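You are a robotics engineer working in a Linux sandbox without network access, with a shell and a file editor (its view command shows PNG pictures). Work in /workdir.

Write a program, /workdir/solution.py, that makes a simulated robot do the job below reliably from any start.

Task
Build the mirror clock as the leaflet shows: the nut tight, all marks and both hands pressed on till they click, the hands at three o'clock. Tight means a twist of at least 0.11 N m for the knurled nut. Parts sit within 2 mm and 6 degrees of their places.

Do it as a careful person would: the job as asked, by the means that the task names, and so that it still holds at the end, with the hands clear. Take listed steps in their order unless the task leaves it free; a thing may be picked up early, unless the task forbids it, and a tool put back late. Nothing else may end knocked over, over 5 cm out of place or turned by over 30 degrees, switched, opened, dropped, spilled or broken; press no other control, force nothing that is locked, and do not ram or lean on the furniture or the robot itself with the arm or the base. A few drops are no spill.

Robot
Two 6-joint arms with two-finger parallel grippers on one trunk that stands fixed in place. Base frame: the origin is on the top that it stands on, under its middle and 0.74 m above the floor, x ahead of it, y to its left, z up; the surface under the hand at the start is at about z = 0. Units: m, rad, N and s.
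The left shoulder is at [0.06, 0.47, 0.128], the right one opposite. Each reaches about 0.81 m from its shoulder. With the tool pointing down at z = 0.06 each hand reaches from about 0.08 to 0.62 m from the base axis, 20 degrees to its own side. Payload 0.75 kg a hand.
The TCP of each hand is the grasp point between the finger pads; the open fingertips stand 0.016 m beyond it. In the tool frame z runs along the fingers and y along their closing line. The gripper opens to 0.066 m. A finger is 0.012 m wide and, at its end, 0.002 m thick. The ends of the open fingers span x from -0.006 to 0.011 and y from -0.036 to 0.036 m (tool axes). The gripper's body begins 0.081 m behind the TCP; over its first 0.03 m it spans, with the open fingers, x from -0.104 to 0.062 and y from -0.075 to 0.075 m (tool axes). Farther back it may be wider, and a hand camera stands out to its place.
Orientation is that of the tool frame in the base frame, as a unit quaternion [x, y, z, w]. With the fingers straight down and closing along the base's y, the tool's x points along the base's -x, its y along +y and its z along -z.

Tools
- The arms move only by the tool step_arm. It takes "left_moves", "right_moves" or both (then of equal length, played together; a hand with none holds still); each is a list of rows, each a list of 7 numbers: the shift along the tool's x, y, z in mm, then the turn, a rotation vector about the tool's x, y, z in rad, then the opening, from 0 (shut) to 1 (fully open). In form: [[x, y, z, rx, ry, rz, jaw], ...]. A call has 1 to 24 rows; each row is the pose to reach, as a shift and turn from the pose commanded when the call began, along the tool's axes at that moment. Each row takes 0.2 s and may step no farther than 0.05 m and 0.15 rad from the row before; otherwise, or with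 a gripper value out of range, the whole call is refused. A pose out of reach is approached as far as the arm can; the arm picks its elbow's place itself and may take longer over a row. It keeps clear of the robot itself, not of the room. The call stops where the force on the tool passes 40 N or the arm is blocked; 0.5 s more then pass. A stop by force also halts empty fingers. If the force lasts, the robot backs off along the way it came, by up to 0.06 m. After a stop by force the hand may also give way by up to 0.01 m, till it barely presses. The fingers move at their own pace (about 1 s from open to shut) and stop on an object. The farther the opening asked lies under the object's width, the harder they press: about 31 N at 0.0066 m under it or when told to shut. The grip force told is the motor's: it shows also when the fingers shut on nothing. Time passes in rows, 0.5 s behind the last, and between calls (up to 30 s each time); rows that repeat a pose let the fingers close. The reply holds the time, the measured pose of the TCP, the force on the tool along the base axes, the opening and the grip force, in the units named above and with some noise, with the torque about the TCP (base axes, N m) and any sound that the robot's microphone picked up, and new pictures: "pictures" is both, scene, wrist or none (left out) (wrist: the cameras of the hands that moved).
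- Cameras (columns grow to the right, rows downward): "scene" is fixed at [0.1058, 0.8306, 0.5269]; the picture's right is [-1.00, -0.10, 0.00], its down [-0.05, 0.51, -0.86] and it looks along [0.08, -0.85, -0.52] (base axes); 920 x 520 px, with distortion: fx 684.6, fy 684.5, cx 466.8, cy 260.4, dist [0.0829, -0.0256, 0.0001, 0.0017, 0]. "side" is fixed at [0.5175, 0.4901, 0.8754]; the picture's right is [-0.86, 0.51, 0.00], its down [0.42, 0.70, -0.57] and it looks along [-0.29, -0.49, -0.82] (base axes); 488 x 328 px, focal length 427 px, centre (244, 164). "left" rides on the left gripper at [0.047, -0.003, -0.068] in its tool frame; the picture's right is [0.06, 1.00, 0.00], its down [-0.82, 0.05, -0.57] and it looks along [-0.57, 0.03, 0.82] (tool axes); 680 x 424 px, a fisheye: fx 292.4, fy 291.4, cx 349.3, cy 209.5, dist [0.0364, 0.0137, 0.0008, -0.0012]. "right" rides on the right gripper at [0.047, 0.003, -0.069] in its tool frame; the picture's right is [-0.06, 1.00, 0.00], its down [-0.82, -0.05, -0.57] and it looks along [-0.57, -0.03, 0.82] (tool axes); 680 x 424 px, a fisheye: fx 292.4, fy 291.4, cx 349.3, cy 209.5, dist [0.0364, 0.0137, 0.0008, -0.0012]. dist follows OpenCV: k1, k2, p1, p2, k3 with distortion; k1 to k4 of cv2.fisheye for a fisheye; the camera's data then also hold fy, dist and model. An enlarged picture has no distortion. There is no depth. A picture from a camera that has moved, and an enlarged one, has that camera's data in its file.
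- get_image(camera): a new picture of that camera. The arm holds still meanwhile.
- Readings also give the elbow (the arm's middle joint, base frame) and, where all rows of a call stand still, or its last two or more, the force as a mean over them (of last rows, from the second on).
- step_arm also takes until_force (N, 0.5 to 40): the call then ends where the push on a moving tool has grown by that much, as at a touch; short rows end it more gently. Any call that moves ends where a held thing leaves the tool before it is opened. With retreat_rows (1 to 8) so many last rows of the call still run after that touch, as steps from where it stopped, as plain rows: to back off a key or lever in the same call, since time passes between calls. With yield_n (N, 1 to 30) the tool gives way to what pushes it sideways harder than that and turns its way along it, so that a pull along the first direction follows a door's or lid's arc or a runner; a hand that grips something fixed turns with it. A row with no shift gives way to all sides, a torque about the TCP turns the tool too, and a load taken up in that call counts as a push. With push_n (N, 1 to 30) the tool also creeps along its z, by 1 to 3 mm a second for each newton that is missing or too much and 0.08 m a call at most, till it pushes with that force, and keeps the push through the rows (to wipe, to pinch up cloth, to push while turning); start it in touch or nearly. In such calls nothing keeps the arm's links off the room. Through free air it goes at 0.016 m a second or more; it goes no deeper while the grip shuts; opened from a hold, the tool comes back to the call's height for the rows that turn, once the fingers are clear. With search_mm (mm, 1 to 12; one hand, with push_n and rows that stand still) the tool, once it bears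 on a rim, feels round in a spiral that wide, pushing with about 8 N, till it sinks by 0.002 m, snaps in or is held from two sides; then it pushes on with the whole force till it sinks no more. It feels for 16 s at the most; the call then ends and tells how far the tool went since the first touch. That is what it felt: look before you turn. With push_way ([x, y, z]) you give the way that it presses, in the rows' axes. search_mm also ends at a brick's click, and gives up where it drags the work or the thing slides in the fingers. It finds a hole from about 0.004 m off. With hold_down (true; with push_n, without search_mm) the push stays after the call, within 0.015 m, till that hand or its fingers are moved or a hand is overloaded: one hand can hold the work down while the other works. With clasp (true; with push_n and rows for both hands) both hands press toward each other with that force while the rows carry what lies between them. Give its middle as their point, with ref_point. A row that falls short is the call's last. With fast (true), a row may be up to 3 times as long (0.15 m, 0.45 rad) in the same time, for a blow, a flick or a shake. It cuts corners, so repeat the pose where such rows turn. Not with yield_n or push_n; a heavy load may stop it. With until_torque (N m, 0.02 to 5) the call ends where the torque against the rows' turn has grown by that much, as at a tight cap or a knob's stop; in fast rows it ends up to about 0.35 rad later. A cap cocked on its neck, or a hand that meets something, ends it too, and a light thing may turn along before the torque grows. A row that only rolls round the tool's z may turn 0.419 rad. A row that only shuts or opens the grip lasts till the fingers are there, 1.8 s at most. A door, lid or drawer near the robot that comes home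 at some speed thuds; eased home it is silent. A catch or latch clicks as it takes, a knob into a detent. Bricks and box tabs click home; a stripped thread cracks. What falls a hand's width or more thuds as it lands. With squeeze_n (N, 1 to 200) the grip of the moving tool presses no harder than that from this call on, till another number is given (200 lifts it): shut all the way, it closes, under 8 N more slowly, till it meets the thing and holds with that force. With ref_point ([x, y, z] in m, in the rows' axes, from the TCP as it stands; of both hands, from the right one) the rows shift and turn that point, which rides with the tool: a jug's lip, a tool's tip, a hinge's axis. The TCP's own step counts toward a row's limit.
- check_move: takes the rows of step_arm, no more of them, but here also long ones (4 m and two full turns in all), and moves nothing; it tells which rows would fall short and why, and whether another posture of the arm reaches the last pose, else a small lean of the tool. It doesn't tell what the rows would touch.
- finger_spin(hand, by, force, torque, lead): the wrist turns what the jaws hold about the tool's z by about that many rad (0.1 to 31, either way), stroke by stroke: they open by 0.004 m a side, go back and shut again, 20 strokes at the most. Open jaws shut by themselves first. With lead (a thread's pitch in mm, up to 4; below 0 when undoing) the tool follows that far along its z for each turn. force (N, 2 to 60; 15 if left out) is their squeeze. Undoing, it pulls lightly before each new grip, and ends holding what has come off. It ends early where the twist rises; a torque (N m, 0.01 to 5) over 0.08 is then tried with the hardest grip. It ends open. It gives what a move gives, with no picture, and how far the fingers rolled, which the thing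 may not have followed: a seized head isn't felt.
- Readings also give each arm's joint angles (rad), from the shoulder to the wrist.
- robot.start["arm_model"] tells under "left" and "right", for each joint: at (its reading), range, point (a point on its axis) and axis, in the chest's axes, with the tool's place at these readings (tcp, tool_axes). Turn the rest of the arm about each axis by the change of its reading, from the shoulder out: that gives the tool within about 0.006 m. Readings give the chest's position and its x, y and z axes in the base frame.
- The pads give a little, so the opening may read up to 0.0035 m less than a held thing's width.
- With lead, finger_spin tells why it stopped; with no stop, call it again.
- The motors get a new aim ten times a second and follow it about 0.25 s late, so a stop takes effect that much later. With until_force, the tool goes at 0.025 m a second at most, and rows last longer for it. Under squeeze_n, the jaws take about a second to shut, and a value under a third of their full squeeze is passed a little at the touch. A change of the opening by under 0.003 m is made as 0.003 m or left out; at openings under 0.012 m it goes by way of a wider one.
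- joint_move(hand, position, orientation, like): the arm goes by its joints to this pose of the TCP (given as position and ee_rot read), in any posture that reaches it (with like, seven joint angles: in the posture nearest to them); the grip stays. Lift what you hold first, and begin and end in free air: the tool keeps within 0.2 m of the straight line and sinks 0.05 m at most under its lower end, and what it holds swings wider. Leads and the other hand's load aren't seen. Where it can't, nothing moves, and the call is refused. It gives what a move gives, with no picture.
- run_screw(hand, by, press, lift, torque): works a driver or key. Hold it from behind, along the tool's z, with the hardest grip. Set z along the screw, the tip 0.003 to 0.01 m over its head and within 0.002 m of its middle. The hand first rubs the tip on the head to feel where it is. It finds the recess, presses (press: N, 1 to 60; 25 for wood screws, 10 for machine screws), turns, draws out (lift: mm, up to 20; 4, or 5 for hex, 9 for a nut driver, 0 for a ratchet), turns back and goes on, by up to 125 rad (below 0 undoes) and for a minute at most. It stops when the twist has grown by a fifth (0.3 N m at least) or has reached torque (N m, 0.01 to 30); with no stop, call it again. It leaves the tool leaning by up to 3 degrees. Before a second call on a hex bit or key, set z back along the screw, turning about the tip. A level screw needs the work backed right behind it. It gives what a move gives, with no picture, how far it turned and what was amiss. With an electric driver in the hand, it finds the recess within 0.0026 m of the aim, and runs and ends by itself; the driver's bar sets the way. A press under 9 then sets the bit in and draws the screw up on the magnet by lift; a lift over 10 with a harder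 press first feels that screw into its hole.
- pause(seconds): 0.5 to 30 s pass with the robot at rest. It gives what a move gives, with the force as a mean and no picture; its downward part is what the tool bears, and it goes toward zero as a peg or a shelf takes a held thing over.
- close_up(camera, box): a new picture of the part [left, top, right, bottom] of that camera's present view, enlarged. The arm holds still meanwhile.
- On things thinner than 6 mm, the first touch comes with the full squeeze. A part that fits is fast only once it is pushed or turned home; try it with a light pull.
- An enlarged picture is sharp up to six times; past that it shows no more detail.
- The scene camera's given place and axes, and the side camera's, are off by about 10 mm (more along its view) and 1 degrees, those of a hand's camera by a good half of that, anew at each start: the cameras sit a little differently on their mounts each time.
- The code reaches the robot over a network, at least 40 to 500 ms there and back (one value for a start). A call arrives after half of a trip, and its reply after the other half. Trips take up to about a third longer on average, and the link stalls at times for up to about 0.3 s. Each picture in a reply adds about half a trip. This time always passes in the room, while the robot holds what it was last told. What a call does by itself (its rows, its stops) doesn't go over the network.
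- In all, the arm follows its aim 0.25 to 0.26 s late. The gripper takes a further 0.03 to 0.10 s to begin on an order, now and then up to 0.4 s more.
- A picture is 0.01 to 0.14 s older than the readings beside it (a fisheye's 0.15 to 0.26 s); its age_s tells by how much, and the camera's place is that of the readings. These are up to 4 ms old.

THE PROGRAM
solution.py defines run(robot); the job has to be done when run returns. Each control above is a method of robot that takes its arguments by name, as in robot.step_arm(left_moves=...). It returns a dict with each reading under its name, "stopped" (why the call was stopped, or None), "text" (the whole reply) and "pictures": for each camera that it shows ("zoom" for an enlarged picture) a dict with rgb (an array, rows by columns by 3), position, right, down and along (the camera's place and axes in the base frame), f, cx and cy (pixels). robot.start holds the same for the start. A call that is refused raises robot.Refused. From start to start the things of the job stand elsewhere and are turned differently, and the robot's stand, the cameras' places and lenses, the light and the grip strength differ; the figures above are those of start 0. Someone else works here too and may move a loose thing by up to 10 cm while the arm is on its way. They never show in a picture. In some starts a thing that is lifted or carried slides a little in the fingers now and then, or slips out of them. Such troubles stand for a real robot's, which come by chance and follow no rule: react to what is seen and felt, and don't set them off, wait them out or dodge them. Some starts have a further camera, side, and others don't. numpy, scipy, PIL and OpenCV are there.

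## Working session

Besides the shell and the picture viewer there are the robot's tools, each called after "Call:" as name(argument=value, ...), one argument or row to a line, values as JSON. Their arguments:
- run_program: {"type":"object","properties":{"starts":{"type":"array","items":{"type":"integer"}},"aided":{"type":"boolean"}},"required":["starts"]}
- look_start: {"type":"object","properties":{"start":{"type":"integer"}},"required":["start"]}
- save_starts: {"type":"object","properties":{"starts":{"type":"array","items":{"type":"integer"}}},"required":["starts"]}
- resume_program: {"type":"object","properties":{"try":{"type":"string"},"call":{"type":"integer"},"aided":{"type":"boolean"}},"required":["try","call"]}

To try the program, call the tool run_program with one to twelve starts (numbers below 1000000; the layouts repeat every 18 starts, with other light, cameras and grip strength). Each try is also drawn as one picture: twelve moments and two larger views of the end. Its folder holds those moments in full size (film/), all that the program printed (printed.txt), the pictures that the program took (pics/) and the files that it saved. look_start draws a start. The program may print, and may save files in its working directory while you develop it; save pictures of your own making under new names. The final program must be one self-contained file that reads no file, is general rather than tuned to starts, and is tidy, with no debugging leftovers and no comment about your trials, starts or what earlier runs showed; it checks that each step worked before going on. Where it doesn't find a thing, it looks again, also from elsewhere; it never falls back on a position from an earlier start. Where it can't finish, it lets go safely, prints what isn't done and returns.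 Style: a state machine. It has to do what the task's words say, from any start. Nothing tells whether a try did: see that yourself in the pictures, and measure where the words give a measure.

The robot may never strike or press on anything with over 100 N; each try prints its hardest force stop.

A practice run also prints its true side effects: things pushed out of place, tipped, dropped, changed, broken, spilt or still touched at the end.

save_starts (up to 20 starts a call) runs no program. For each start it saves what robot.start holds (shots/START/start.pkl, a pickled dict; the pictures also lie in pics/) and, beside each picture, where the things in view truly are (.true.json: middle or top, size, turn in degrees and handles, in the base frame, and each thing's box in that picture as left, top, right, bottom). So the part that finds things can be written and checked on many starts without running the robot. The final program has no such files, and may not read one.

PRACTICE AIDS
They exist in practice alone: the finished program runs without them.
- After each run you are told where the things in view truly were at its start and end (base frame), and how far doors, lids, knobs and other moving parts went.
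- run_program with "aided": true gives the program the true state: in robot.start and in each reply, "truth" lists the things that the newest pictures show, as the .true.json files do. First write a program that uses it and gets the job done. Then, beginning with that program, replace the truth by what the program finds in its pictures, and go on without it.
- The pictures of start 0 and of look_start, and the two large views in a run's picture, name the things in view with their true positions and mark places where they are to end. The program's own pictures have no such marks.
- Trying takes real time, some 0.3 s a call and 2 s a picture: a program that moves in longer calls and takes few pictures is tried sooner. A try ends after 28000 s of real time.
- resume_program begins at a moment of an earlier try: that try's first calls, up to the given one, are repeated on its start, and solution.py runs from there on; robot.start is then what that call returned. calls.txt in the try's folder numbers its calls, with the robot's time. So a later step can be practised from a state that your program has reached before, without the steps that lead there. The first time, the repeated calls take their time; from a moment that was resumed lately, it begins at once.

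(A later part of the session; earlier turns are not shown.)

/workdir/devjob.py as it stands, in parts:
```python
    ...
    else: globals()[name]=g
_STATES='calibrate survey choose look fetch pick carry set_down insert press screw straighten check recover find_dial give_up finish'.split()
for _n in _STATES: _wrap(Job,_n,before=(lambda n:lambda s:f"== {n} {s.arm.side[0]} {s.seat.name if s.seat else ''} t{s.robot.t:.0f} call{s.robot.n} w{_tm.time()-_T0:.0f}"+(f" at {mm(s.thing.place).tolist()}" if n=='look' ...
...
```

Call:
run_program(
  starts=[36,37,39,41,43,45,46,47,48,49,51,53],
)

```text
start 36: the program ran to its end; ended at 558 s after 390 calls; force stops 0; side effects: none; picture: runs/040_start36/film.png
truly, at the start (base frame, m): centre rosette middle [0.378, 0.243, 0.013], turned -49.0 degrees; yellow round mark middle [0.259, -0.241, 0.016], turned -152.0 degrees; green round mark middle [0.287, -0.365, 0.011], turned -179.0 degrees; red diamond mark middle [0.32, -0.182, 0.016], turned -39.0 degrees; green round mark middle [0.157, -0.162, 0.011], turned -91.0 degrees; yellow round mark middle [0.165, -0.278, 0.012], turned -74.0 degrees; red diamond mark middle [0.215, -0.24, 0.016], turned 12.0 degrees; yellow round mark middle [0.272, 0.162, 0.016], turned 29.0 degrees; green round mark middle [0.27, 0.22, 0.016], turned 46.0 degrees; red diamond mark middle [0.159, 0.359, 0.008], turned -61.0 degrees; green round mark middle [0.117, 0.213, 0.008], turned 60.0 degrees; yellow round mark middle [0.218, 0.183, 0.016], turned 1.0 degrees; red diamond mark middle [0.115, 0.106, 0.008], turned -130.0 degrees; knurled nut middle [0.374, -0.329, 0.013], turned 102.0 degrees; hour hand middle [0.372, 0.149, 0.013], turned 147.0 degrees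; minute hand middle [0.399, -0.249, 0.015], turned 155.0 degrees
truly, at the end (base frame, m): centre rosette middle [0.378, 0.243, 0.013], turned -49.0 degrees; yellow round mark middle [0.393, -0.059, 0.039], turned -153.0 degrees; green round mark middle [0.287, -0.365, 0.011], turned -179.0 degrees; red diamond mark middle [0.32, -0.182, 0.016], turned -39.0 degrees; green round mark middle [0.157, -0.162, 0.011], turned -91.0 degrees; yellow round mark middle [0.153, -0.084, 0.008], turned 116.0 degrees; red diamond mark middle [0.406, -0.01, 0.039], turned -90.0 degrees; yellow round mark middle [0.272, 0.162, 0.016], turned 29.0 degrees; green round mark middle [0.27, 0.22, 0.016], turned 46.0 degrees; red diamond mark middle [0.159, 0.359, 0.008], turned -61.0 degrees; green round mark middle [0.117, 0.213, 0.008], turned 60.0 degrees; yellow round mark middle [0.218, 0.183, 0.016], turned 1.0 degrees; red diamond mark middle [0.115, 0.106, 0.008], turned -130.0 degrees; knurled nut middle [0.375, -0.329, 0.013], turned 102.0 degrees; hour hand middle [0.309, -0.034, 0.062], turned -89.0 degrees; minute hand middle [0.345, -0.01, 0.073], turned -90.0 degrees
The clock is built.
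t558 calls 390 pics 84

start 37: the program ran to its end; ended at 621 s after 415 calls; force stops 0; side effects: none; picture: runs/040_start37/film.png
truly, at the start (base frame, m): centre rosette middle [0.285, 0.342, 0.011], turned 59.0 degrees; yellow round mark middle [0.165, -0.214, 0.016], turned 111.0 degrees; green round mark middle [0.193, -0.264, 0.016], turned -115.0 degrees; red diamond mark middle [0.22, -0.182, 0.016], turned -39.0 degrees; green round mark middle [0.118, -0.18, 0.016], turned -22.0 degrees; yellow round mark middle [0.121, -0.271, 0.016], turned 161.0 degrees; red diamond mark middle [0.11, -0.225, 0.016], turned -14.0 degrees; yellow round mark middle [0.172, 0.162, 0.016], turned 29.0 degrees; green round mark middle [0.17, 0.22, 0.016], turned 46.0 degrees; red diamond mark middle [0.173, 0.297, 0.016], turned -23.0 degrees; green round mark middle [0.067, 0.326, 0.012], turned -46.0 degrees; yellow round mark middle [0.093, 0.249, 0.016], turned 129.0 degrees; red diamond mark middle [0.084, 0.155, 0.016], turned -171.0 degrees; knurled nut middle [0.229, -0.348, 0.013], turned 86.0 degrees; hour hand middle [0.293, 0.155, 0.013], turned -135.0 degrees; minute hand middle [0.308, -0.191, 0.015], turned -147.0 degrees
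truly, at the end (base frame, m): centre rosette middle [0.285, 0.342, 0.01], turned 59.0 degrees; yellow round mark middle [0.165, -0.214, 0.016], turned 111.0 degrees; green round mark middle [0.193, -0.264, 0.016], turned -115.0 degrees; red diamond mark middle [0.22, -0.182, 0.016], turned -39.0 degrees; green round mark middle [0.118, -0.18, 0.016], turned -22.0 degrees; yellow round mark middle [0.289, -0.063, 0.039], turned 116.0 degrees; red diamond mark middle [0.302, -0.014, 0.039], turned 90.0 degrees; yellow round mark middle [0.172, 0.162, 0.016], turned 29.0 degrees; green round mark middle [0.17, 0.22, 0.016], turned 46.0 degrees; red diamond mark middle [0.173, 0.297, 0.016], turned -23.0 degrees; green round mark middle [0.067, 0.326, 0.012], turned -45.0 degrees; yellow round mark middle [0.093, 0.249, 0.016], turned 129.0 degrees; red diamond mark middle [0.084, 0.155, 0.016], turned -171.0 degrees; knurled nut middle [0.229, -0.348, 0.012], turned 86.0 degrees; hour hand middle [0.205, -0.038, 0.062], turned -90.0 degrees; minute hand middle [0.241, -0.013, 0.073], turned -89.0 degrees
The clock is built.
t621 calls 415 pics 86

start 39: the program ran to its end; ended at 702 s after 605 calls; force stops 0; side effects: none; picture: runs/040_start39/film.png
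truly, at the start (base frame, m): centre rosette middle [0.306, 0.305, 0.013], turned -141.0 degrees; yellow round mark middle [0.222, -0.242, 0.016], turned -73.0 degrees; green round mark middle [0.238, -0.29, 0.016], turned 42.0 degrees; red diamond mark middle [0.292, -0.2, 0.016], turned 155.0 degrees; green round mark middle [0.145, -0.185, 0.016], turned 174.0 degrees; yellow round mark middle [0.205, -0.36, 0.012], turned 115.0 degrees; red diamond mark middle [0.127, -0.239, 0.016], turned 63.0 degrees; yellow round mark middle [0.222, 0.162, 0.016], turned 29.0 degrees; green round mark middle [0.225, 0.257, 0.016], turned -64.0 degrees; red diamond mark middle [0.223, 0.314, 0.016], turned -40.0 degrees; green round mark middle [0.15, 0.287, 0.016], turned 140.0 degrees; yellow round mark middle [0.024, 0.186, 0.008], turned -64.0 degrees; red diamond mark middle [0.052, 0.108, 0.008], turned 30.0 degrees; knurled nut middle [0.285, -0.28, 0.013], turned -90.0 degrees; hour hand middle [0.299, 0.163, 0.013], turned 106.0 degrees; minute hand middle [0.346, -0.235, 0.015], turned -170.0 degrees
truly, at the end (base frame, m): centre rosette middle [0.306, 0.305, 0.013], turned -141.0 degrees; yellow round mark middle [0.222, -0.242, 0.016], turned -73.0 degrees; green round mark middle [0.238, -0.29, 0.016], turned 42.0 degrees; red diamond mark middle [0.292, -0.2, 0.016], turned 155.0 degrees; green round mark middle [0.145, -0.185, 0.016], turned 174.0 degrees; yellow round mark middle [0.34, -0.06, 0.039], turned -27.0 degrees; red diamond mark middle [0.354, -0.012, 0.039], turned 180.0 degrees; yellow round mark middle [0.222, 0.162, 0.016], turned 29.0 degrees; green round mark middle [0.225, 0.257, 0.016], turned -64.0 degrees; red diamond mark middle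 [0.223, 0.314, 0.016], turned -40.0 degrees; green round mark middle [0.15, 0.287, 0.016], turned 140.0 degrees; yellow round mark middle [0.024, 0.186, 0.008], turned -64.0 degrees; red diamond mark middle [0.069, 0.206, 0.008], turned 36.0 degrees; knurled nut middle [0.285, -0.28, 0.013], turned -90.0 degrees; hour hand middle [0.256, -0.035, 0.062], turned -91.0 degrees; minute hand middle [0.293, -0.011, 0.073], turned -90.0 degrees
The clock is built.
t702 calls 605 pics 114

start 41: the program ran to its end; ended at 1101 s after 711 calls; force stops 1, the hardest at 40 N; side effects: mc minute is still touched; picture: runs/040_start41/film.png
truly, at the start (base frame, m): centre rosette middle [0.352, 0.383, 0.012], turned -26.0 degrees; yellow round mark middle [0.272, -0.192, 0.016], turned -73.0 degrees; green round mark middle [0.271, -0.244, 0.016], turned -137.0 degrees; red diamond mark middle [0.339, -0.174, 0.016], turned -97.0 degrees; green round mark middle [0.196, -0.13, 0.016], turned 65.0 degrees; yellow round mark middle [0.205, -0.286, 0.016], turned 0.0 degrees; red diamond mark middle [0.215, -0.19, 0.016], turned 12.0 degrees; yellow round mark middle [0.284, 0.189, 0.016], turned -8.0 degrees; green round mark middle [0.29, 0.253, 0.016], turned 34.0 degrees; red diamond mark middle [0.28, 0.334, 0.016], turned -4.0 degrees; green round mark middle [0.166, 0.358, 0.012], turned -150.0 degrees; yellow round mark middle [0.121, 0.293, 0.008], turned -74.0 degrees; red diamond mark middle [0.164, 0.21, 0.011], turned -48.0 degrees; knurled nut middle [0.32, -0.308, 0.009], turned 164.0 degrees; hour hand middle [0.385, 0.239, 0.013], turned 89.0 degrees; minute hand middle [0.414, -0.163, 0.015], turned -161.0 degrees
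truly, at the end (base frame, m): centre rosette middle [0.352, 0.384, 0.012], turned -26.0 degrees; yellow round mark middle [0.272, -0.192, 0.016], turned -73.0 degrees; green round mark middle [0.271, -0.244, 0.016], turned -137.0 degrees; red diamond mark middle [0.339, -0.174, 0.016], turned -97.0 degrees; green round mark middle [0.196, -0.13, 0.016], turned 65.0 degrees; yellow round mark middle [0.392, 0.003, 0.039], turned -17.0 degrees; red diamond mark middle [0.405, 0.052, 0.039], turned 0.0 degrees; yellow round mark middle [0.284, 0.189, 0.016], turned -8.0 degrees; green round mark middle [0.29, 0.253, 0.016], turned 34.0 degrees; red diamond mark middle [0.28, 0.334, 0.016], turned -4.0 degrees; green round mark middle [0.165, 0.358, 0.012], turned -149.0 degrees; yellow round mark middle [0.121, 0.293, 0.008], turned -74.0 degrees; red diamond mark middle [0.164, 0.21, 0.011], turned -48.0 degrees; knurled nut middle [0.319, -0.308, 0.009], turned 165.0 degrees; hour hand middle [0.308, 0.027, 0.062], turned -90.0 degrees; minute hand middle [0.23, 0.018, 0.042], turned 148.0 degrees

start 43: the program ran to its end; ended at 841 s after 530 calls; force stops 0; side effects: none; picture: runs/040_start43/film.png
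truly, at the start (base frame, m): centre rosette middle [0.324, 0.349, 0.01], turned 21.0 degrees; yellow round mark middle [0.234, -0.254, 0.016], turned 22.0 degrees; green round mark middle [0.224, -0.302, 0.016], turned -56.0 degrees; red diamond mark middle [0.288, -0.185, 0.016], turned -97.0 degrees; green round mark middle [0.155, -0.213, 0.016], turned 20.0 degrees; yellow round mark middle [0.129, -0.359, 0.012], turned -100.0 degrees; red diamond mark middle [0.12, -0.261, 0.014], turned 96.0 degrees; yellow round mark middle [0.222, 0.162, 0.016], turned 29.0 degrees; green round mark middle [0.204, 0.213, 0.016], turned 71.0 degrees; red diamond mark middle [0.191, 0.317, 0.016], turned -87.0 degrees; green round mark middle [0.156, 0.243, 0.016], turned 133.0 degrees; yellow round mark middle [0.015, 0.129, 0.008], turned 120.0 degrees; red diamond mark middle [0.133, 0.16, 0.016], turned -169.0 degrees; knurled nut middle [0.313, -0.312, 0.013], turned -155.0 degrees; hour hand middle [0.3, 0.18, 0.013], turned -41.0 degrees; minute hand middle [0.388, -0.211, 0.015], turned -135.0 degrees
truly, at the end (base frame, m): centre rosette middle [0.324, 0.349, 0.01], turned 21.0 degrees; yellow round mark middle [0.234, -0.254, 0.016], turned 22.0 degrees; green round mark middle [0.224, -0.302, 0.016], turned -56.0 degrees; red diamond mark middle [0.288, -0.185, 0.016], turned -97.0 degrees; green round mark middle [0.155, -0.213, 0.016], turned 20.0 degrees; yellow round mark middle [0.128, -0.359, 0.012], turned -100.0 degrees; red diamond mark middle [0.353, -0.007, 0.039], turned -89.0 degrees; yellow round mark middle [0.222, 0.162, 0.016], turned 29.0 degrees; green round mark middle [0.204, 0.213, 0.016], turned 71.0 degrees; red diamond mark middle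 [0.191, 0.317, 0.016], turned -87.0 degrees; green round mark middle [0.156, 0.243, 0.016], turned 133.0 degrees; yellow round mark middle [0.34, -0.056, 0.039], turned 162.0 degrees; red diamond mark middle [0.133, 0.16, 0.016], turned -169.0 degrees; knurled nut middle [0.313, -0.312, 0.012], turned -155.0 degrees; hour hand middle [0.256, -0.032, 0.062], turned -90.0 degrees; minute hand middle [0.292, -0.008, 0.073], turned -90.0 degrees
The clock is built.
t840 calls 530 pics 90

start 45: the program ran to its end; ended at 799 s after 586 calls; force stops 0; side effects: none; picture: runs/040_start45/film.png
truly, at the start (base frame, m): centre rosette middle [0.429, 0.35, 0.013], turned 175.0 degrees; yellow round mark middle [0.271, -0.178, 0.016], turned 83.0 degrees; green round mark middle [0.295, -0.293, 0.016], turned 138.0 degrees; red diamond mark middle [0.344, -0.136, 0.016], turned -83.0 degrees; green round mark middle [0.182, -0.107, 0.016], turned 85.0 degrees; yellow round mark middle [0.187, -0.266, 0.016], turned -119.0 degrees; red diamond mark middle [0.205, -0.177, 0.016], turned -15.0 degrees; yellow round mark middle [0.28, 0.217, 0.016], turned 83.0 degrees; green round mark middle [0.27, 0.27, 0.016], turned 46.0 degrees; red diamond mark middle [0.28, 0.37, 0.016], turned -132.0 degrees; green round mark middle [0.195, 0.421, 0.008], turned 166.0 degrees; yellow round mark middle [0.149, 0.277, 0.008], turned -122.0 degrees; red diamond mark middle [0.12, 0.152, 0.008], turned 176.0 degrees; knurled nut middle [0.325, -0.195, 0.013], turned 17.0 degrees; hour hand middle [0.344, 0.228, 0.013], turned 157.0 degrees; minute hand middle [0.396, -0.185, 0.015], turned -170.0 degrees
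truly, at the end (base frame, m): centre rosette middle [0.429, 0.35, 0.013], turned 175.0 degrees; yellow round mark middle [0.271, -0.178, 0.016], turned 83.0 degrees; green round mark middle [0.295, -0.293, 0.016], turned 138.0 degrees; red diamond mark middle [0.344, -0.136, 0.016], turned -83.0 degrees; green round mark middle [0.182, -0.107, 0.016], turned 85.0 degrees; yellow round mark middle [0.187, -0.266, 0.016], turned -119.0 degrees; red diamond mark middle [0.403, 0.042, 0.039], turned 179.0 degrees; yellow round mark middle [0.28, 0.217, 0.016], turned 83.0 degrees; green round mark middle [0.27, 0.27, 0.016], turned 46.0 degrees; red diamond mark middle [0.28, 0.37, 0.016], turned -132.0 degrees; green round mark middle [0.195, 0.421, 0.008], turned 166.0 degrees; yellow round mark middle [0.39, -0.006, 0.039], turned 5.0 degrees; red diamond mark middle [0.12, 0.152, 0.008], turned 176.0 degrees; knurled nut middle [0.325, -0.195, 0.012], turned 17.0 degrees; hour hand middle [0.306, 0.018, 0.062], turned -90.0 degrees; minute hand middle [0.342, 0.042, 0.073], turned -90.0 degrees
The clock is built.
t799 calls 586 pics 112

start 46: the program ran to its end; ended at 667 s after 466 calls; force stops 0; side effects: none; picture: runs/040_start46/film.png
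truly, at the start (base frame, m): centre rosette middle [0.311, 0.328, 0.013], turned 13.0 degrees; yellow round mark middle [0.222, -0.242, 0.016], turned -73.0 degrees; green round mark middle [0.218, -0.342, 0.016], turned 86.0 degrees; red diamond mark middle [0.28, -0.212, 0.016], turned -90.0 degrees; green round mark middle [0.156, -0.185, 0.016], turned 61.0 degrees; yellow round mark middle [0.126, -0.317, 0.016], turned -103.0 degrees; red diamond mark middle [0.165, -0.24, 0.016], turned 12.0 degrees; yellow round mark middle [0.222, 0.162, 0.016], turned 29.0 degrees; green round mark middle [0.22, 0.22, 0.016], turned 46.0 degrees; red diamond mark middle [0.189, 0.289, 0.016], turned 65.0 degrees; green round mark middle [0.136, 0.291, 0.016], turned -76.0 degrees; yellow round mark middle [0.021, 0.196, 0.008], turned 86.0 degrees; red diamond mark middle [0.064, 0.115, 0.008], turned -113.0 degrees; knurled nut middle [0.285, -0.28, 0.013], turned -90.0 degrees; hour hand middle [0.261, 0.162, 0.013], turned 87.0 degrees; minute hand middle [0.382, -0.241, 0.015], turned -168.0 degrees
truly, at the end (base frame, m): centre rosette middle [0.311, 0.328, 0.013], turned 13.0 degrees; yellow round mark middle [0.222, -0.242, 0.016], turned -73.0 degrees; green round mark middle [0.218, -0.342, 0.016], turned 86.0 degrees; red diamond mark middle [0.28, -0.212, 0.016], turned -90.0 degrees; green round mark middle [0.156, -0.185, 0.016], turned 61.0 degrees; yellow round mark middle [0.341, -0.06, 0.039], turned -76.0 degrees; red diamond mark middle [0.354, -0.012, 0.039], turned 180.0 degrees; yellow round mark middle [0.222, 0.162, 0.016], turned 29.0 degrees; green round mark middle [0.22, 0.22, 0.016], turned 46.0 degrees; red diamond mark middle [0.189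, 0.289, 0.016], turned 65.0 degrees; green round mark middle [0.136, 0.291, 0.016], turned -76.0 degrees; yellow round mark middle [0.021, 0.196, 0.008], turned 86.0 degrees; red diamond mark middle [0.064, 0.115, 0.008], turned -113.0 degrees; knurled nut middle [0.285, -0.28, 0.013], turned -90.0 degrees; hour hand middle [0.257, -0.035, 0.062], turned -90.0 degrees; minute hand middle [0.293, -0.012, 0.073], turned -91.0 degrees
The clock is built.
t667 calls 466 pics 98

start 47: the program ran to its end; ended at 750 s after 537 calls; force stops 0; side effects: none; picture: runs/040_start47/film.png
truly, at the start (base frame, m): centre rosette middle [0.427, 0.195, 0.013], turned -176.0 degrees; yellow round mark middle [0.272, -0.342, 0.016], turned -73.0 degrees; green round mark middle [0.232, -0.467, 0.011], turned 177.0 degrees; red diamond mark middle [0.348, -0.274, 0.016], turned -6.0 degrees; green round mark middle [0.213, -0.27, 0.016], turned 97.0 degrees; yellow round mark middle [0.177, -0.466, 0.011], turned -173.0 degrees; red diamond mark middle [0.215, -0.34, 0.016], turned 12.0 degrees; yellow round mark middle [0.272, 0.062, 0.016], turned 29.0 degrees; green round mark middle [0.27, 0.12, 0.016], turned 46.0 degrees; red diamond mark middle [0.27, 0.18, 0.016], turned 63.0 degrees; green round mark middle [0.218, 0.205, 0.016], turned 152.0 degrees; yellow round mark middle [0.115, 0.109, 0.008], turned 101.0 degrees; red diamond mark middle [0.164, 0.095, 0.012], turned -160.0 degrees; knurled nut middle [0.333, -0.454, 0.011], turned -72.0 degrees; hour hand middle [0.325, 0.081, 0.013], turned 117.0 degrees; minute hand middle [0.396, -0.335, 0.015], turned -170.0 degrees
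truly, at the end (base frame, m): centre rosette middle [0.442, 0.198, 0.013], turned -174.0 degrees; yellow round mark middle [0.3, -0.343, 0.016], turned -71.0 degrees; green round mark middle [0.232, -0.467, 0.011], turned 177.0 degrees; red diamond mark middle [0.386, -0.259, 0.016], turned -7.0 degrees; green round mark middle [0.24, -0.273, 0.016], turned 94.0 degrees; yellow round mark middle [0.416, -0.16, 0.039], turned -106.0 degrees; red diamond mark middle [0.428, -0.111, 0.039], turned 91.0 degrees; yellow round mark middle [0.291, 0.06, 0.016], turned 31.0 degrees; green round mark middle [0.288, 0.118, 0.016], turned 48.0 degrees; red diamond mark middle [0.286, 0.178, 0.016], turned 65.0 degrees; green round mark middle [0.233, 0.201, 0.016], turned 154.0 degrees; yellow round mark middle [0.115, 0.109, 0.008], turned 101.0 degrees; red diamond mark middle [0.17, 0.09, 0.008], turned -168.0 degrees; knurled nut middle [0.355, -0.462, 0.009], turned -124.0 degrees; hour hand middle [0.332, -0.136, 0.062], turned -89.0 degrees; minute hand middle [0.367, -0.113, 0.073], turned -91.0 degrees
The clock is built.
t750 calls 537 pics 124

start 48: the program ran to its end; ended at 593 s after 465 calls; force stops 0; side effects: none; picture: runs/040_start48/film.png
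truly, at the start (base frame, m): centre rosette middle [0.289, 0.242, 0.013], turned -156.0 degrees; yellow round mark middle [0.197, -0.231, 0.016], turned -20.0 degrees; green round mark middle [0.204, -0.302, 0.016], turned 37.0 degrees; red diamond mark middle [0.22, -0.182, 0.016], turned -39.0 degrees; green round mark middle [0.135, -0.162, 0.016], turned -161.0 degrees; yellow round mark middle [0.127, -0.332, 0.016], turned -167.0 degrees; red diamond mark middle [0.078, -0.273, 0.016], turned -139.0 degrees; yellow round mark middle [0.172, 0.162, 0.016], turned 29.0 degrees; green round mark middle [0.17, 0.22, 0.016], turned 46.0 degrees; red diamond mark middle [0.17, 0.28, 0.016], turned 63.0 degrees; green round mark middle [0.15, 0.329, 0.016], turned 48.0 degrees; yellow round mark middle [0.091, 0.235, 0.016], turned -153.0 degrees; red diamond mark middle [0.104, 0.169, 0.016], turned -18.0 degrees; knurled nut middle [0.245, -0.347, 0.013], turned -174.0 degrees; hour hand middle [0.292, 0.159, 0.013], turned 175.0 degrees; minute hand middle [0.294, -0.207, 0.015], turned 41.0 degrees
truly, at the end (base frame, m): centre rosette middle [0.289, 0.242, 0.013], turned -156.0 degrees; yellow round mark middle [0.197, -0.231, 0.016], turned -20.0 degrees; green round mark middle [0.204, -0.302, 0.016], turned 37.0 degrees; red diamond mark middle [0.22, -0.182, 0.016], turned -39.0 degrees; green round mark middle [0.135, -0.162, 0.016], turned -161.0 degrees; yellow round mark middle [0.289, -0.064, 0.039], turned -11.0 degrees; red diamond mark middle [0.303, -0.015, 0.039], turned 179.0 degrees; yellow round mark middle [0.172, 0.162, 0.016], turned 29.0 degrees; green round mark middle [0.17, 0.22, 0.016], turned 46.0 degrees; red diamond mark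 middle [0.17, 0.28, 0.016], turned 63.0 degrees; green round mark middle [0.15, 0.329, 0.016], turned 48.0 degrees; yellow round mark middle [0.091, 0.235, 0.016], turned -153.0 degrees; red diamond mark middle [0.104, 0.169, 0.016], turned -18.0 degrees; knurled nut middle [0.245, -0.347, 0.013], turned -174.0 degrees; hour hand middle [0.206, -0.037, 0.062], turned -92.0 degrees; minute hand middle [0.242, -0.012, 0.073], turned -88.0 degrees
The clock is built.
t593 calls 465 pics 76

start 49: the program ran to its end; ended at 686 s after 396 calls; force stops 0; side effects: none; picture: runs/040_start49/film.png
truly, at the start (base frame, m): centre rosette middle [0.421, 0.207, 0.013], turned 165.0 degrees; yellow round mark middle [0.271, -0.256, 0.016], turned -11.0 degrees; green round mark middle [0.283, -0.323, 0.016], turned -78.0 degrees; red diamond mark middle [0.341, -0.215, 0.016], turned 94.0 degrees; green round mark middle [0.218, -0.23, 0.016], turned -22.0 degrees; yellow round mark middle [0.232, -0.317, 0.016], turned -38.0 degrees; red diamond mark middle [0.167, -0.277, 0.013], turned 5.0 degrees; yellow round mark middle [0.272, 0.112, 0.016], turned 29.0 degrees; green round mark middle [0.252, 0.182, 0.016], turned -79.0 degrees; red diamond mark middle [0.275, 0.262, 0.016], turned 175.0 degrees; green round mark middle [0.211, 0.216, 0.016], turned -8.0 degrees; yellow round mark middle [0.086, 0.149, 0.008], turned -173.0 degrees; red diamond mark middle [0.158, 0.054, 0.008], turned -105.0 degrees; knurled nut middle [0.348, -0.293, 0.013], turned 54.0 degrees; hour hand middle [0.41, 0.12, 0.013], turned -42.0 degrees; minute hand middle [0.396, -0.285, 0.015], turned -170.0 degrees
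truly, at the end (base frame, m): centre rosette middle [0.422, 0.207, 0.013], turned 165.0 degrees; yellow round mark middle [0.272, -0.256, 0.016], turned -11.0 degrees; green round mark middle [0.284, -0.323, 0.016], turned -78.0 degrees; red diamond mark middle [0.314, -0.294, 0.016], turned 96.0 degrees; green round mark middle [0.218, -0.23, 0.016], turned -22.0 degrees; yellow round mark middle [0.391, -0.111, 0.039], turned -62.0 degrees; red diamond mark middle [0.405, -0.063, 0.039], turned -1.0 degrees; yellow round mark middle [0.273, 0.112, 0.016], turned 29.0 degrees; green round mark middle [0.253, 0.182, 0.016], turned -79.0 degrees; red diamond mark middle [0.276, 0.262, 0.016], turned 175.0 degrees; green round mark middle [0.211, 0.216, 0.016], turned -8.0 degrees; yellow round mark middle [0.086, 0.149, 0.008], turned -173.0 degrees; red diamond mark middle [0.158, 0.054, 0.008], turned -105.0 degrees; knurled nut middle [0.349, -0.293, 0.013], turned 54.0 degrees; hour hand middle [0.307, -0.085, 0.062], turned -91.0 degrees; minute hand middle [0.344, -0.062, 0.073], turned -91.0 degrees
The clock is built.
t686 calls 396 pics 80

start 51: the program ran to its end; ended at 601 s after 451 calls; force stops 0; side effects: none; picture: runs/040_start51/film.png
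truly, at the start (base frame, m): centre rosette middle [0.405, 0.161, 0.013], turned -23.0 degrees; yellow round mark middle [0.21, -0.271, 0.016], turned -169.0 degrees; green round mark middle [0.217, -0.317, 0.016], turned -165.0 degrees; red diamond mark middle [0.27, -0.182, 0.016], turned -39.0 degrees; green round mark middle [0.134, -0.19, 0.016], turned -116.0 degrees; yellow round mark middle [0.168, -0.3, 0.016], turned -5.0 degrees; red diamond mark middle [0.165, -0.24, 0.016], turned 12.0 degrees; yellow round mark middle [0.222, 0.162, 0.016], turned 29.0 degrees; green round mark middle [0.198, 0.208, 0.016], turned 4.0 degrees; red diamond mark middle [0.22, 0.28, 0.016], turned 63.0 degrees; green round mark middle [0.17, 0.317, 0.016], turned -91.0 degrees; yellow round mark middle [0.009, 0.163, 0.008], turned -157.0 degrees; red diamond mark middle [0.165, 0.16, 0.016], turned 114.0 degrees; knurled nut middle [0.275, -0.264, 0.013], turned -49.0 degrees; hour hand middle [0.308, 0.19, 0.013], turned 70.0 degrees; minute hand middle [0.346, -0.235, 0.015], turned -170.0 degrees
truly, at the end (base frame, m): centre rosette middle [0.405, 0.161, 0.013], turned -24.0 degrees; yellow round mark middle [0.21, -0.271, 0.016], turned -170.0 degrees; green round mark middle [0.217, -0.317, 0.016], turned -165.0 degrees; red diamond mark middle [0.27, -0.182, 0.016], turned -39.0 degrees; green round mark middle [0.134, -0.19, 0.016], turned -116.0 degrees; yellow round mark middle [0.334, -0.068, 0.039], turned 60.0 degrees; red diamond mark middle [0.35, -0.021, 0.039], turned 87.0 degrees; yellow round mark middle [0.222, 0.162, 0.016], turned 29.0 degrees; green round mark middle [0.198, 0.208, 0.016], turned 4.0 degrees; red diamond mark middle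 [0.22, 0.28, 0.016], turned 63.0 degrees; green round mark middle [0.17, 0.317, 0.016], turned -91.0 degrees; yellow round mark middle [0.009, 0.163, 0.008], turned -157.0 degrees; red diamond mark middle [0.165, 0.16, 0.016], turned 114.0 degrees; knurled nut middle [0.275, -0.264, 0.013], turned -50.0 degrees; hour hand middle [0.251, -0.039, 0.062], turned -93.0 degrees; minute hand middle [0.289, -0.016, 0.073], turned -93.0 degrees
The clock is built.
t602 calls 451 pics 78

start 53: the program ran to its end; ended at 654 s after 560 calls; force stops 0; side effects: none; picture: runs/040_start53/film.png
truly, at the start (base frame, m): centre rosette middle [0.336, 0.301, 0.013], turned -122.0 degrees; yellow round mark middle [0.219, -0.256, 0.016], turned -154.0 degrees; green round mark middle [0.224, -0.347, 0.016], turned 157.0 degrees; red diamond mark middle [0.281, -0.218, 0.016], turned -92.0 degrees; green round mark middle [0.149, -0.159, 0.016], turned 59.0 degrees; yellow round mark middle [0.137, -0.319, 0.016], turned -121.0 degrees; red diamond mark middle [0.145, -0.241, 0.016], turned -176.0 degrees; yellow round mark middle [0.222, 0.162, 0.016], turned 29.0 degrees; green round mark middle [0.22, 0.22, 0.016], turned 46.0 degrees; red diamond mark middle [0.21, 0.29, 0.016], turned 88.0 degrees; green round mark middle [0.165, 0.325, 0.016], turned 94.0 degrees; yellow round mark middle [0.153, 0.212, 0.016], turned 154.0 degrees; red diamond mark middle [0.165, 0.16, 0.016], turned 114.0 degrees; knurled nut middle [0.292, -0.343, 0.013], turned -7.0 degrees; hour hand middle [0.351, 0.195, 0.013], turned 22.0 degrees; minute hand middle [0.346, -0.245, 0.015], turned 138.0 degrees
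truly, at the end (base frame, m): centre rosette middle [0.336, 0.301, 0.013], turned -122.0 degrees; yellow round mark middle [0.219, -0.256, 0.016], turned -154.0 degrees; green round mark middle [0.224, -0.347, 0.016], turned 157.0 degrees; red diamond mark middle [0.281, -0.218, 0.016], turned -92.0 degrees; green round mark middle [0.149, -0.159, 0.016], turned 59.0 degrees; yellow round mark middle [0.341, -0.06, 0.039], turned 156.0 degrees; red diamond mark middle [0.354, -0.012, 0.039], turned 90.0 degrees; yellow round mark middle [0.222, 0.162, 0.016], turned 29.0 degrees; green round mark middle [0.22, 0.22, 0.016], turned 46.0 degrees; red diamond mark middle [0.21, 0.29, 0.016], turned 88.0 degrees; green round mark middle [0.165, 0.325, 0.016], turned 94.0 degrees; yellow round mark middle [0.153, 0.212, 0.016], turned 154.0 degrees; red diamond mark middle [0.165, 0.16, 0.016], turned 114.0 degrees; knurled nut middle [0.292, -0.343, 0.013], turned -7.0 degrees; hour hand middle [0.257, -0.035, 0.062], turned -91.0 degrees; minute hand middle [0.293, -0.011, 0.073], turned -90.0 degrees
The clock is built.
t654 calls 560 pics 98
```

```bash
cd /workdir && for s in 36 37 39 41 43 45 46 47 48 49 51 53; do echo "--- $s"; grep -v '^  \[' runs/040_start$s/log.txt | awk '/== pick/{f=1} f' | grep -E '^(==|!!|STAGED|NOSTAGE|NEAR|seated|drawn)' | sed -E 's/^== (\w+) .*/\1/; s/^seated.* y/y/; s/^drawn.*//; s/Trouble//; s/^STAGED (\w+) \w+ ([0-9.]{5})[0-9]* ([-0-9]+)[.0-9]* ([-0-9]+).*/\n   STAGED \1 \2 a\3 y\4/' | tr '\n' ' ' | sed 's/pick carry/pc/g; s/choose look/cl/g; s/  */ /g; s/ STAGED/\n STAGED/g' | cut -c1-420; echo; done
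```

```text
--- 36
pick
 STAGED red 0.127 a-71 y88 NEAR 1 cl pick carry insert press check cl pick
 STAGED yellow 0.131 a-161 y-162 NEAR 0 cl pick carry insert press check cl pick
 STAGED hour 0.125 a84 y-61 NEAR 1 cl pick carry set_down cl pick carry insert check y0.9 cl pick
 STAGED minute 0.132 a-60 y45 NEAR 1 cl pick carry insert check y0.3 choose finish 

--- 37
pick
 STAGED red 0.128 a-40 y13 NEAR 1 cl pick !! pick ('the fingers did not close on the part') recover cl pick carry insert check cl pick
 STAGED yellow 0.129 a-134 y86 NEAR 1 cl pick carry insert check cl pick
 STAGED hour 0.112 a59 y-8 NEAR 2 cl pick fetch look pick carry insert check y0.1 press check y0.1 cl pick
 STAGED minute 0.116 a-38 y29 NEAR 1 cl pick fetch look pick carry insert check y-1.2 press check y1.7 choose finish 

--- 39
pick
 STAGED red 0.121 a-95 y-48 NEAR 1 cl pick !! pick ('the fingers did not close on the part') recover cl pick !! pick ('the fingers did not close on the part') recover cl pick carry set_down cl pick carry insert press check cl pick
 STAGED yellow 0.132 a-132 y-2 NEAR 1 cl pick carry insert press check cl pick
 STAGED hour 0.132 a144 y52 NEAR 1 cl pick carry insert check y-9.9 pick carry insert check y0.1 press check y-0.2 cl pick
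 STAGED minute 0.134 a-150 y-4 NEAR 1 cl pick carry insert check y-4.1 pick carry insert check y-1.0 press check y0.7 choose finish 

--- 41
pick
 STAGED red 0.126 a-54 y-177 NEAR 1 cl pick carry insert !! insert ('the part does not go in') recover carry insert !! insert ('the part does not go in') recover carry insert press check seated None seated None seated None y-0.0 pick carry insert !! insert ('the part does not go in') recover carry insert !! insert ('the part does not go in') recover carry insert press check seated None seated None seated None y-1.2 p
 STAGED yellow 0.121 a-109 y-79 NEAR 1 cl pick !! pick ('the fingers did not close on the part') recover cl pick carry set_down cl pick carry set_down cl pick carry insert press check cl pick
 STAGED hour 0.132 a84 y-37 NEAR 1 cl pick carry insert check y0.1 press check y0.2 cl pick
 STAGED minute 0.127 a-92 y-50 NEAR 1 cl pick carry set_down 

--- 43
pick
 STAGED red 0.123 a-129 y-14 NEAR 1 cl pick carry insert press check cl cl pick
 STAGED yellow 0.124 a131 y-99 NEAR 1 cl pick carry insert !! insert ('the part does not go in') recover carry insert !! insert ('the part does not go in') recover carry insert press check cl pick
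 STAGED hour 0.129 a61 y12 NEAR 1 cl pick carry insert check y0.0 press check y-0.1 cl pick
 STAGED minute 0.134 a-141 y3 NEAR 1 cl pick carry insert check y0.2 press check y-0.3 choose finish 

--- 45
pick
 STAGED red 0.130 a-105 y15 NEAR 1 cl pick !! pick ('the fingers did not close on the part') recover cl pick carry insert press check cl pick
 STAGED yellow 0.132 a136 y4 NEAR 1 cl pick carry insert press check cl pick
 STAGED hour 0.115 a165 y56 NEAR 1 cl pick carry insert check y-0.5 press check y-0.6 cl cl cl cl cl pick
 STAGED minute 0.131 a-42 y-40 NEAR 1 cl pick carry insert check y-4.1 pick carry insert check y-3.7 pick carry insert !! insert ('the part does not go in') recover set_down cl pick carry insert check y-1.0 press check y-0.3 choose finish 

--- 46
pick
 STAGED red 0.130 a-69 y14 NEAR 1 cl pick !! pick ('the fingers did not close on the part') recover cl pick carry insert press check cl pick
 STAGED yellow 0.128 a-141 y148 NEAR 1 cl pick carry insert press check cl pick
 STAGED hour 0.127 a85 y6 NEAR 1 cl pick carry set_down cl pick carry insert check y0.1 press check y0.2 cl cl cl cl cl cl pick
 STAGED minute 0.130 a-49 y17 NEAR 1 cl pick carry insert check y-1.1 press check y-0.7 choose finish 

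--- 47
pick recover cl pick carry insert press check cl pick carry set_down cl pick carry set_down cl pick carry insert press check cl pick
 STAGED hour 0.119 a61 y41 NEAR 0 cl pick carry set_down cl pick carry insert check y-0.2 press check y-0.0 cl pick carry set_down !! set_down ('the right arm was stopped (stopped in row 5 (right hand): the held thing left the tool; the commanded pose is now the measured one)') recover cl pick !! pick ('the fingers do not get down round the part') recover cl pick !! pick ('the fingers do not get down round the part')

--- 48
pick
 STAGED red 0.124 a-50 y94 NEAR 1 cl pick carry insert press check cl pick
 STAGED yellow 0.128 a-44 y-98 NEAR 1 cl pick carry insert check cl pick
 STAGED hour 0.129 a45 y42 NEAR 1 cl pick carry insert check y-0.3 press check y-0.4 cl pick
 STAGED minute 0.130 a-140 y-46 NEAR 1 cl pick !! pick ('the fingers do not get down round the part') recover cl pick carry insert check y-1.3 press check y3.4 choose finish 

--- 49
pick
 STAGED red 0.126 a-161 y173 NEAR 1 cl pick carry insert press check cl pick
 STAGED yellow 0.125 a-52 y91 NEAR 1 cl pick carry insert press check cl pick
 STAGED hour 0.129 a87 y-40 NEAR 1 cl pick carry set_down cl pick carry insert check y-0.2 press check y-0.5 cl pick
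 STAGED minute 0.133 a-46 y37 NEAR 1 cl pick carry insert check y0.1 choose finish 

--- 51
pick
 STAGED red 0.128 a-135 y-75 NEAR 1 cl pick carry insert !! insert ('the part does not go in') recover carry insert !! insert ('the part does not go in') recover carry insert press check cl pick
 STAGED yellow 0.123 a-105 y-178 NEAR 1 cl pick carry insert press check cl pick
 STAGED hour 0.120 a67 y-19 NEAR 2 cl pick carry insert check y0.6 press check y0.6 cl pick
 STAGED minute 0.113 a-59 y26 NEAR 1 cl pick carry insert check y0.8 press check y0.9 choose finish 

--- 53
pick
 STAGED red 0.131 a-144 y120 NEAR 1 cl pick carry insert press check cl pick
 STAGED yellow 0.122 a-150 y127 NEAR 1 cl pick carry set_down cl pick carry set_down cl pick carry insert check cl pick
 STAGED hour 0.123 a78 y28 NEAR 1 cl pick fetch look pick carry insert check y0.0 press check y0.0 cl cl pick
 STAGED minute 0.118 a-144 y18 NEAR 1 cl pick fetch look pick carry insert check y-0.3 press check y0.8 choose finish 
```

```bash
cd /workdir && grep -nE '^(dial|STAGED|== fetch|drawn)' runs/040_start47/log.txt | cut -c1-90 | head -40; awk '/== fetch/{f=1;n=0} f{print; if(++n>22)f=0}' runs/040_start47/log.txt | cut -c1-130 | head -50
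```

```text
69:drawn [212.1, -340.5, 15.5] t0.4 y56.6
122:drawn [182.8, -172.2, 3.5] t11.3 y26.1
128:dial [331.3, -112.2, 36.5] t0.1 y1.7
135:dial [331.4, -112.1, 36.6] t0.1 y1.6
220:drawn [172.4, -466.1, 7.6] t28.7 y6.2
228:dial [331.0, -111.9, 36.7] t0.2 y1.3
272:drawn [361.8, -166.8, 45.3] t33.7 y-45.6
281:dial [330.3, -112.6, 36.6] t0.0 y1.4
315:drawn [358.5, -164.4, 45.8] t0.5 y50.0
321:dial [331.2, -112.1, 36.6] t0.2 y1.2
375:drawn [354.1, 60.5, 13.1] t0.7 y-61.8
404:STAGED hour hand 0.1197 61.6145 41.3947
434:drawn [397.8, 41.4, 14.0] t0.1 y102.3
443:dial [332.4, -110.8, 36.7] t0.1 y0.7
484:drawn [302.0, -63.6, 40.9] t0.5 y-97.8
490:dial [331.0, -112.9, 36.1] t0.4 y0.7
509:dial [330.6, -112.9, 36.4] t0.4 y0.7
524:dial [330.6, -113.0, 36.0] t0.1 y0.6
550:dial [330.6, -113.1, 36.0] t0.1 y0.6
577:drawn [420.2, -305.1, 11.1] t34.3 y114.8
816:drawn [376.1, -295.8, 11.4] t23.6 y178.0
822:dial [331.1, -113.3, 36.0] t0.3 y0.6
835:dial [331.0, -113.3, 36.2] t0.3 y0.7
850:dial [330.7, -112.9, 35.9] t0.1 y0.6
```

```bash
cd /workdir && sed -n '50,118p' runs/040_start47/log.txt | cut -c1-175 | grep -v "get_image\|close_up"; echo; sed -n '577,600p' runs/040_start47/log.txt | cut -c1-200
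```

```text
glance r1[349,-272] r1[212,-339] g1[212,-268] g1[230,-467] y1[390,-329] y2[271,-342] y2[331,-454] y2[175,-466] things 16
== choose r  t93 call58 w259
  no grasp
  grasp r c0.2 [213.8, -340.8, 14.0] t0.0 y0.0 head-0.70 w0.02 held [0.0, 0.0, -8.0] t0.0 y0.0
== look r red mark at 12 t93 call59 w259 at [213.8, -340.8, 14.0]
  [61 step_ r t97 w265 n9]  [ 210.2 -345.3   82.8] F [1.8, -0.1, 4.1] w 0.066 0.0  
glance r1[354,-271] r1[215,-339] g1[213,-267] g1[229,-467] y2[392,-308] y2[274,-342] y2[329,-452] things 16
recognise red mark s0.84 [213.2, -340.1, 8.3] t0.2 y56.8
== pick r red mark at 12 t97 call64 w272
  grasp r c0.0 [213.1, -340.1, 16.3] t0.2 y56.8 head0.29 w0.02 held [0.0, 0.0, -8.0] t0.1 y0.0
  [66 step_ r t100 w278 n4]  [ 217.7 -334.5   51. ] F [1.8, 1.4, 4.1] w 0.033 0.0  
  [67 step_ r t102 w280 n2]  [ 217.1 -335.6   44.2] F [7.1, 3.3, -0.7] w 0.033 0.1  
   settled off [0.4, -0.2, 0.1, 14.6, -22.2, 4.8]
  [68 step_ r t103 w282 n2]  [ 216.4 -335.6   33.3] F [1.4, 1.5, 4.8] w 0.033 0.0  
   settled off [-0.5, -0.4, 0.4, 5.2, -6.9, -1.0]
  [69 step_ r t104 w285 n1]  [ 216.  -335.7   32.2] F [-1.1, -0.6, 4.2] w 0.0188 33.2  
drawn [212.1, -340.5, 15.5] t0.4 y56.6
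  [70 step_ r t105 w289 n3]  [ 215.2 -336.9   50.5] F [-0.3, -1.0, -6.6] w 0.0188 32.7  
  [71 step_ r t110 w305 n21]  [ 162.  -165.3   50.7] F [0.0, 1.6, 3.7] w 0.0188 33.4  
  [72 step_ r t111 w309 n2]  [ 160.3 -167.9   35.9] F [2.8, 5.0, 2.1] w 0.0188 33.0  
  [73 step_ r t112 w313 n2]  [ 160.2 -167.2   36.1] F [-1.5, -8.4, -1.4] w 0.0188 33.5  
   settled off [-0.1, -0.6, 0.3, 4.2, 1.3, -1.6]
  [74 step_ r t113 w317 n3]  [ 159.8 -168.6   33.3] F [1.9, 1.8, 3.3] w 0.0188 33.4  
   bear 2.5 off [-0.6, -2.2, 1.5, -7.8, 3.7, -1.7]
  [75 step_ r t114 w321 n3]  [ 160.  -168.5   32.3] F [-0.4, 0.0, 6.8] w 0.0188 33.4  
   bear 2.5 off [-0.4, -2.1, 0.5, -7.8, 3.8, -1.7]
  [76 step_ r t116 w325 n3]  [ 160.  -168.4   32.2] F [0.0, -0.4, 10.8] w 0.0188 33.0  
   bear 2.5 off [-0.4, -2.0, 0.4, -7.8, 3.8, -1.7]
  [77 step_ r t117 w330 n3]  [ 160.  -168.6   32.4] F [-0.6, -2.8, -1.2] w 0.0188 33.3  
   bear 0 off [0.0, -0.2, 0.2, -1.9, 0.7, 0.0]
  [78 step_ r t118 w335 n1]  [ 160.2 -168.6   32.5] F [0.8, -2.0, -1.0] w 0.0318 0.1  
  [79 step_ r t120 w338 n4]  [ 160.3 -168.1   71.9] F [-0.1, 1.6, -3.2] w 0.0318 0.0  
  [80 step_ r t123 w344 n11]  [ 134.7 -178.8   65.4] F [2.1, 7.1, -0.2] w 0.0318 0.0  
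  [81 step_ r t124 w347 n1]  [ 133.8 -179.7   65.3] F [1.4, 2.0, 0.6] w 0.0 25.8  
  [82 step_ r t126 w351 n4]  [ 133.3 -179.5   31.7] F [-0.2, 1.7, 3.3] w 0.0 25.8  
   settled off [0.2, 0.6, 1.2, 3.3, -0.9, -1.0]
  [83 step_ r t128 w364 n7]  [ 148.8 -157.4   31.5] F [-19.5, -10.1, 6.3] w 0.0 25.8  
  [84 step_ r t129 w375 n4]  [ 148.4 -157.5   31.2] F [-31.9, -1.5, 13.3] w 0.0 25.9  
  [85 step_ r t130 w386 n4]  [ 151.2 -157.5   30.3] F [-1.2, 1.9, -1.1] w 0.0 25.9 stopped in row 3 (right hand): the arm was blocked (hand on something  
red mark at 12, carry: the right arm was stopped (stopped in row 3 (right hand): the arm was blocked (hand on something outside); the commanded pose is now the measured one)
== recover r red mark at 12 t130 call85 w386
  [86 step_ r t131 w389 n1]  [ 148.9 -157.    30.8] F [0.7, 2.7, -1.6] w 0.013 0.1  
  [87 step_ r t133 w394 n3]  [ 148.1 -156.3   55.4] F [-0.1, -0.6, -5.5] w 0.013 0.1  
  [88 joint r t134 w396 n0] {'like': [1.279, 0.058, 0.0, 2.112, 0.035, 0.965, -2.417]} [ 147.5 -156.    55.9] F [-1.9, -2.1, 0.4] w 0.013 0.0  
  [89 step_ r t139 w407 n24]  [ 142.5 -160.3  132.7] F [-0.5, -0.3, -6.2] w 0.066 0.0  
  [90 step_ r t140 w411 n3]  [ 142.4 -161.6  136.7] F [1.4, 2.9, -2.3] w 0.066 0.0  
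glance r1[183,-170] g1[245,215] g1[241,-275] y2[112,107] y2[302,-347] y2[345,-452] w1[348,83] things 20
  [93 step_ r t145 w423 n15]  [ 153.9 -164.9  138. ] F [-2.0, -4.1, -4.5] w 0.066 0.1  
glance r1[169,86] r1[185,-171] y2[116,103] w1[352,68] things 20
== choose r red mark at 12 t145 call95 w429
  grasp l c108.6 [185.3, -172.6, 14.3] t22.9 y-90.0 head-0.19 w0.02 held [-4.7, 0.0, -7.1] t22.9 y90.0
  grasp r c31.3 [183.3, -172.0, 10.1] t11.5 y26.6 head-0.71 w0.026848079529974672 held [1.4, 0.0, -4.4] t11.5 y-26.6
== look r red mark at 12 t145 call95 w429 at [185.3, -171.1, 14.0]
  [96 step_ r t150 w435 n12]  [ 171.  -182.    79.6] F [1.7, 1.1, 4.5] w 0.066 0.3  
glance r1[183,-173] g1[242,-274] y1[297,72] things 21
recognise red mark s0.90 [184.9, -170.2, 0.3] t0.2 y80.8
== pick r red mark at 12 t150 call99 w443
  grasp r c31.4 [182.9, -171.2, 4.4] t11.5 y26.2 head-0.72 w0.02790769799141812 held [1.3, 0.0, -4.4] t11.6 y54.6
  [100 step_ r t154 w448 n5]  [ 179.3 -167.2   39.2] F [0.6, 2.3, 3.7] w 0.041 0.1  
  [101 step_ r t155 w450 n2]  [ 181.  -168.4   32.2] F [1.7, 5.0, 1.6] w 0.041 0.1  
  [102 step_ r t156 w453 n2]  [ 179.4 -168.3   31.5] F [-3.0, -6.8, 0.0] w 0.041 0.0  
   settled off [-1.1, 0.1, -0.9, -2.1, 3.0, -1.5]

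drawn [420.2, -305.1, 11.1] t34.3 y114.8
  [367 step_ r t525 w1895 n4]  [ 422.5 -311.3   51.3] F [-1.3, -0.1, -5.7] w 0.0138 32.7  
== carry r minute hand t525 call367 w1895
seating None
== set_down r minute hand t525 call367 w1895
spot [277.4, -89.1, 41.6] t22.9 y60.0 part [279.4, -85.7, 37.4] t10.5 y-133.7
  [368 step_ r t527 w1903 n16]  [ 404.6 -261.   105.1] F [-3.3, -1.1, -1.2] w 0.0 26.2 stopped in row 5 (right hand): the held thing left the tool; the comma ['heard: thud']
!! set_down Trouble('the right arm was stopped (stopped in row 5 (right hand): the held thing left the tool; the commanded pose is now the measured one)')
minute hand, set_down: the right arm was stopped (stopped in row 5 (right hand): the held thing left the tool; the commanded pose is now the measured one)
== recover r minute hand t527 call368 w1903
  [369 step_ r t528 w1905 n1]  [ 404.6 -261.   105.2] F [-2.8, -0.4, -1.4] w 0.013 0.0  
  [370 step_ r t530 w1908 n3]  [ 405.5 -260.8  128.7] F [-1.0, -0.4, -5.6] w 0.013 0.0  
  [371 joint r t530 w1910 n0] {'like': [0.286, 0.154, 0.0, 1.812, 0.588, 1.19, -1.84]} [ 406.9 -260.8  129.3] F [2.3, 0.6, 1.7] w 0.013 0.0  
  [372 step_ r t534 w1919 n17]  [ 390.9 -254.1  139.9] F [-8.8, -4.7, -2.7] w 0.0656 0.0  
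  [374 get_image pic77]
glance r1[375,-275] y2[352,-456] y1[412,-298] things 26
  [375 step_ r t539 w1931 n13]  [ 398.9 -263.1  139.8] F [-9.4, -5.4, -2.5] w 0.0656 0.1  
  [377 get_image pic78]
glance r1[373,-273] g1[234,-273] y1[412,-299] things 26
== choose r minute hand t539 call377 w1935
  no grasp
  grasp r c72.5 [376.1, -299.1, 11.0] t0.0 y0.0 head-0.50 w0.0165 held [0.0, 0.0, -3.5] t0.0 y0.0
== look r minute hand t539 call377 w1935 at [412.1, -299.1, 14.0]
  [378 step_ r t543 w1941 n8]  [ 406.4 -301.1   83. ] F [1.4, -0.1, 3.4] w 0.0656 0.0  
```

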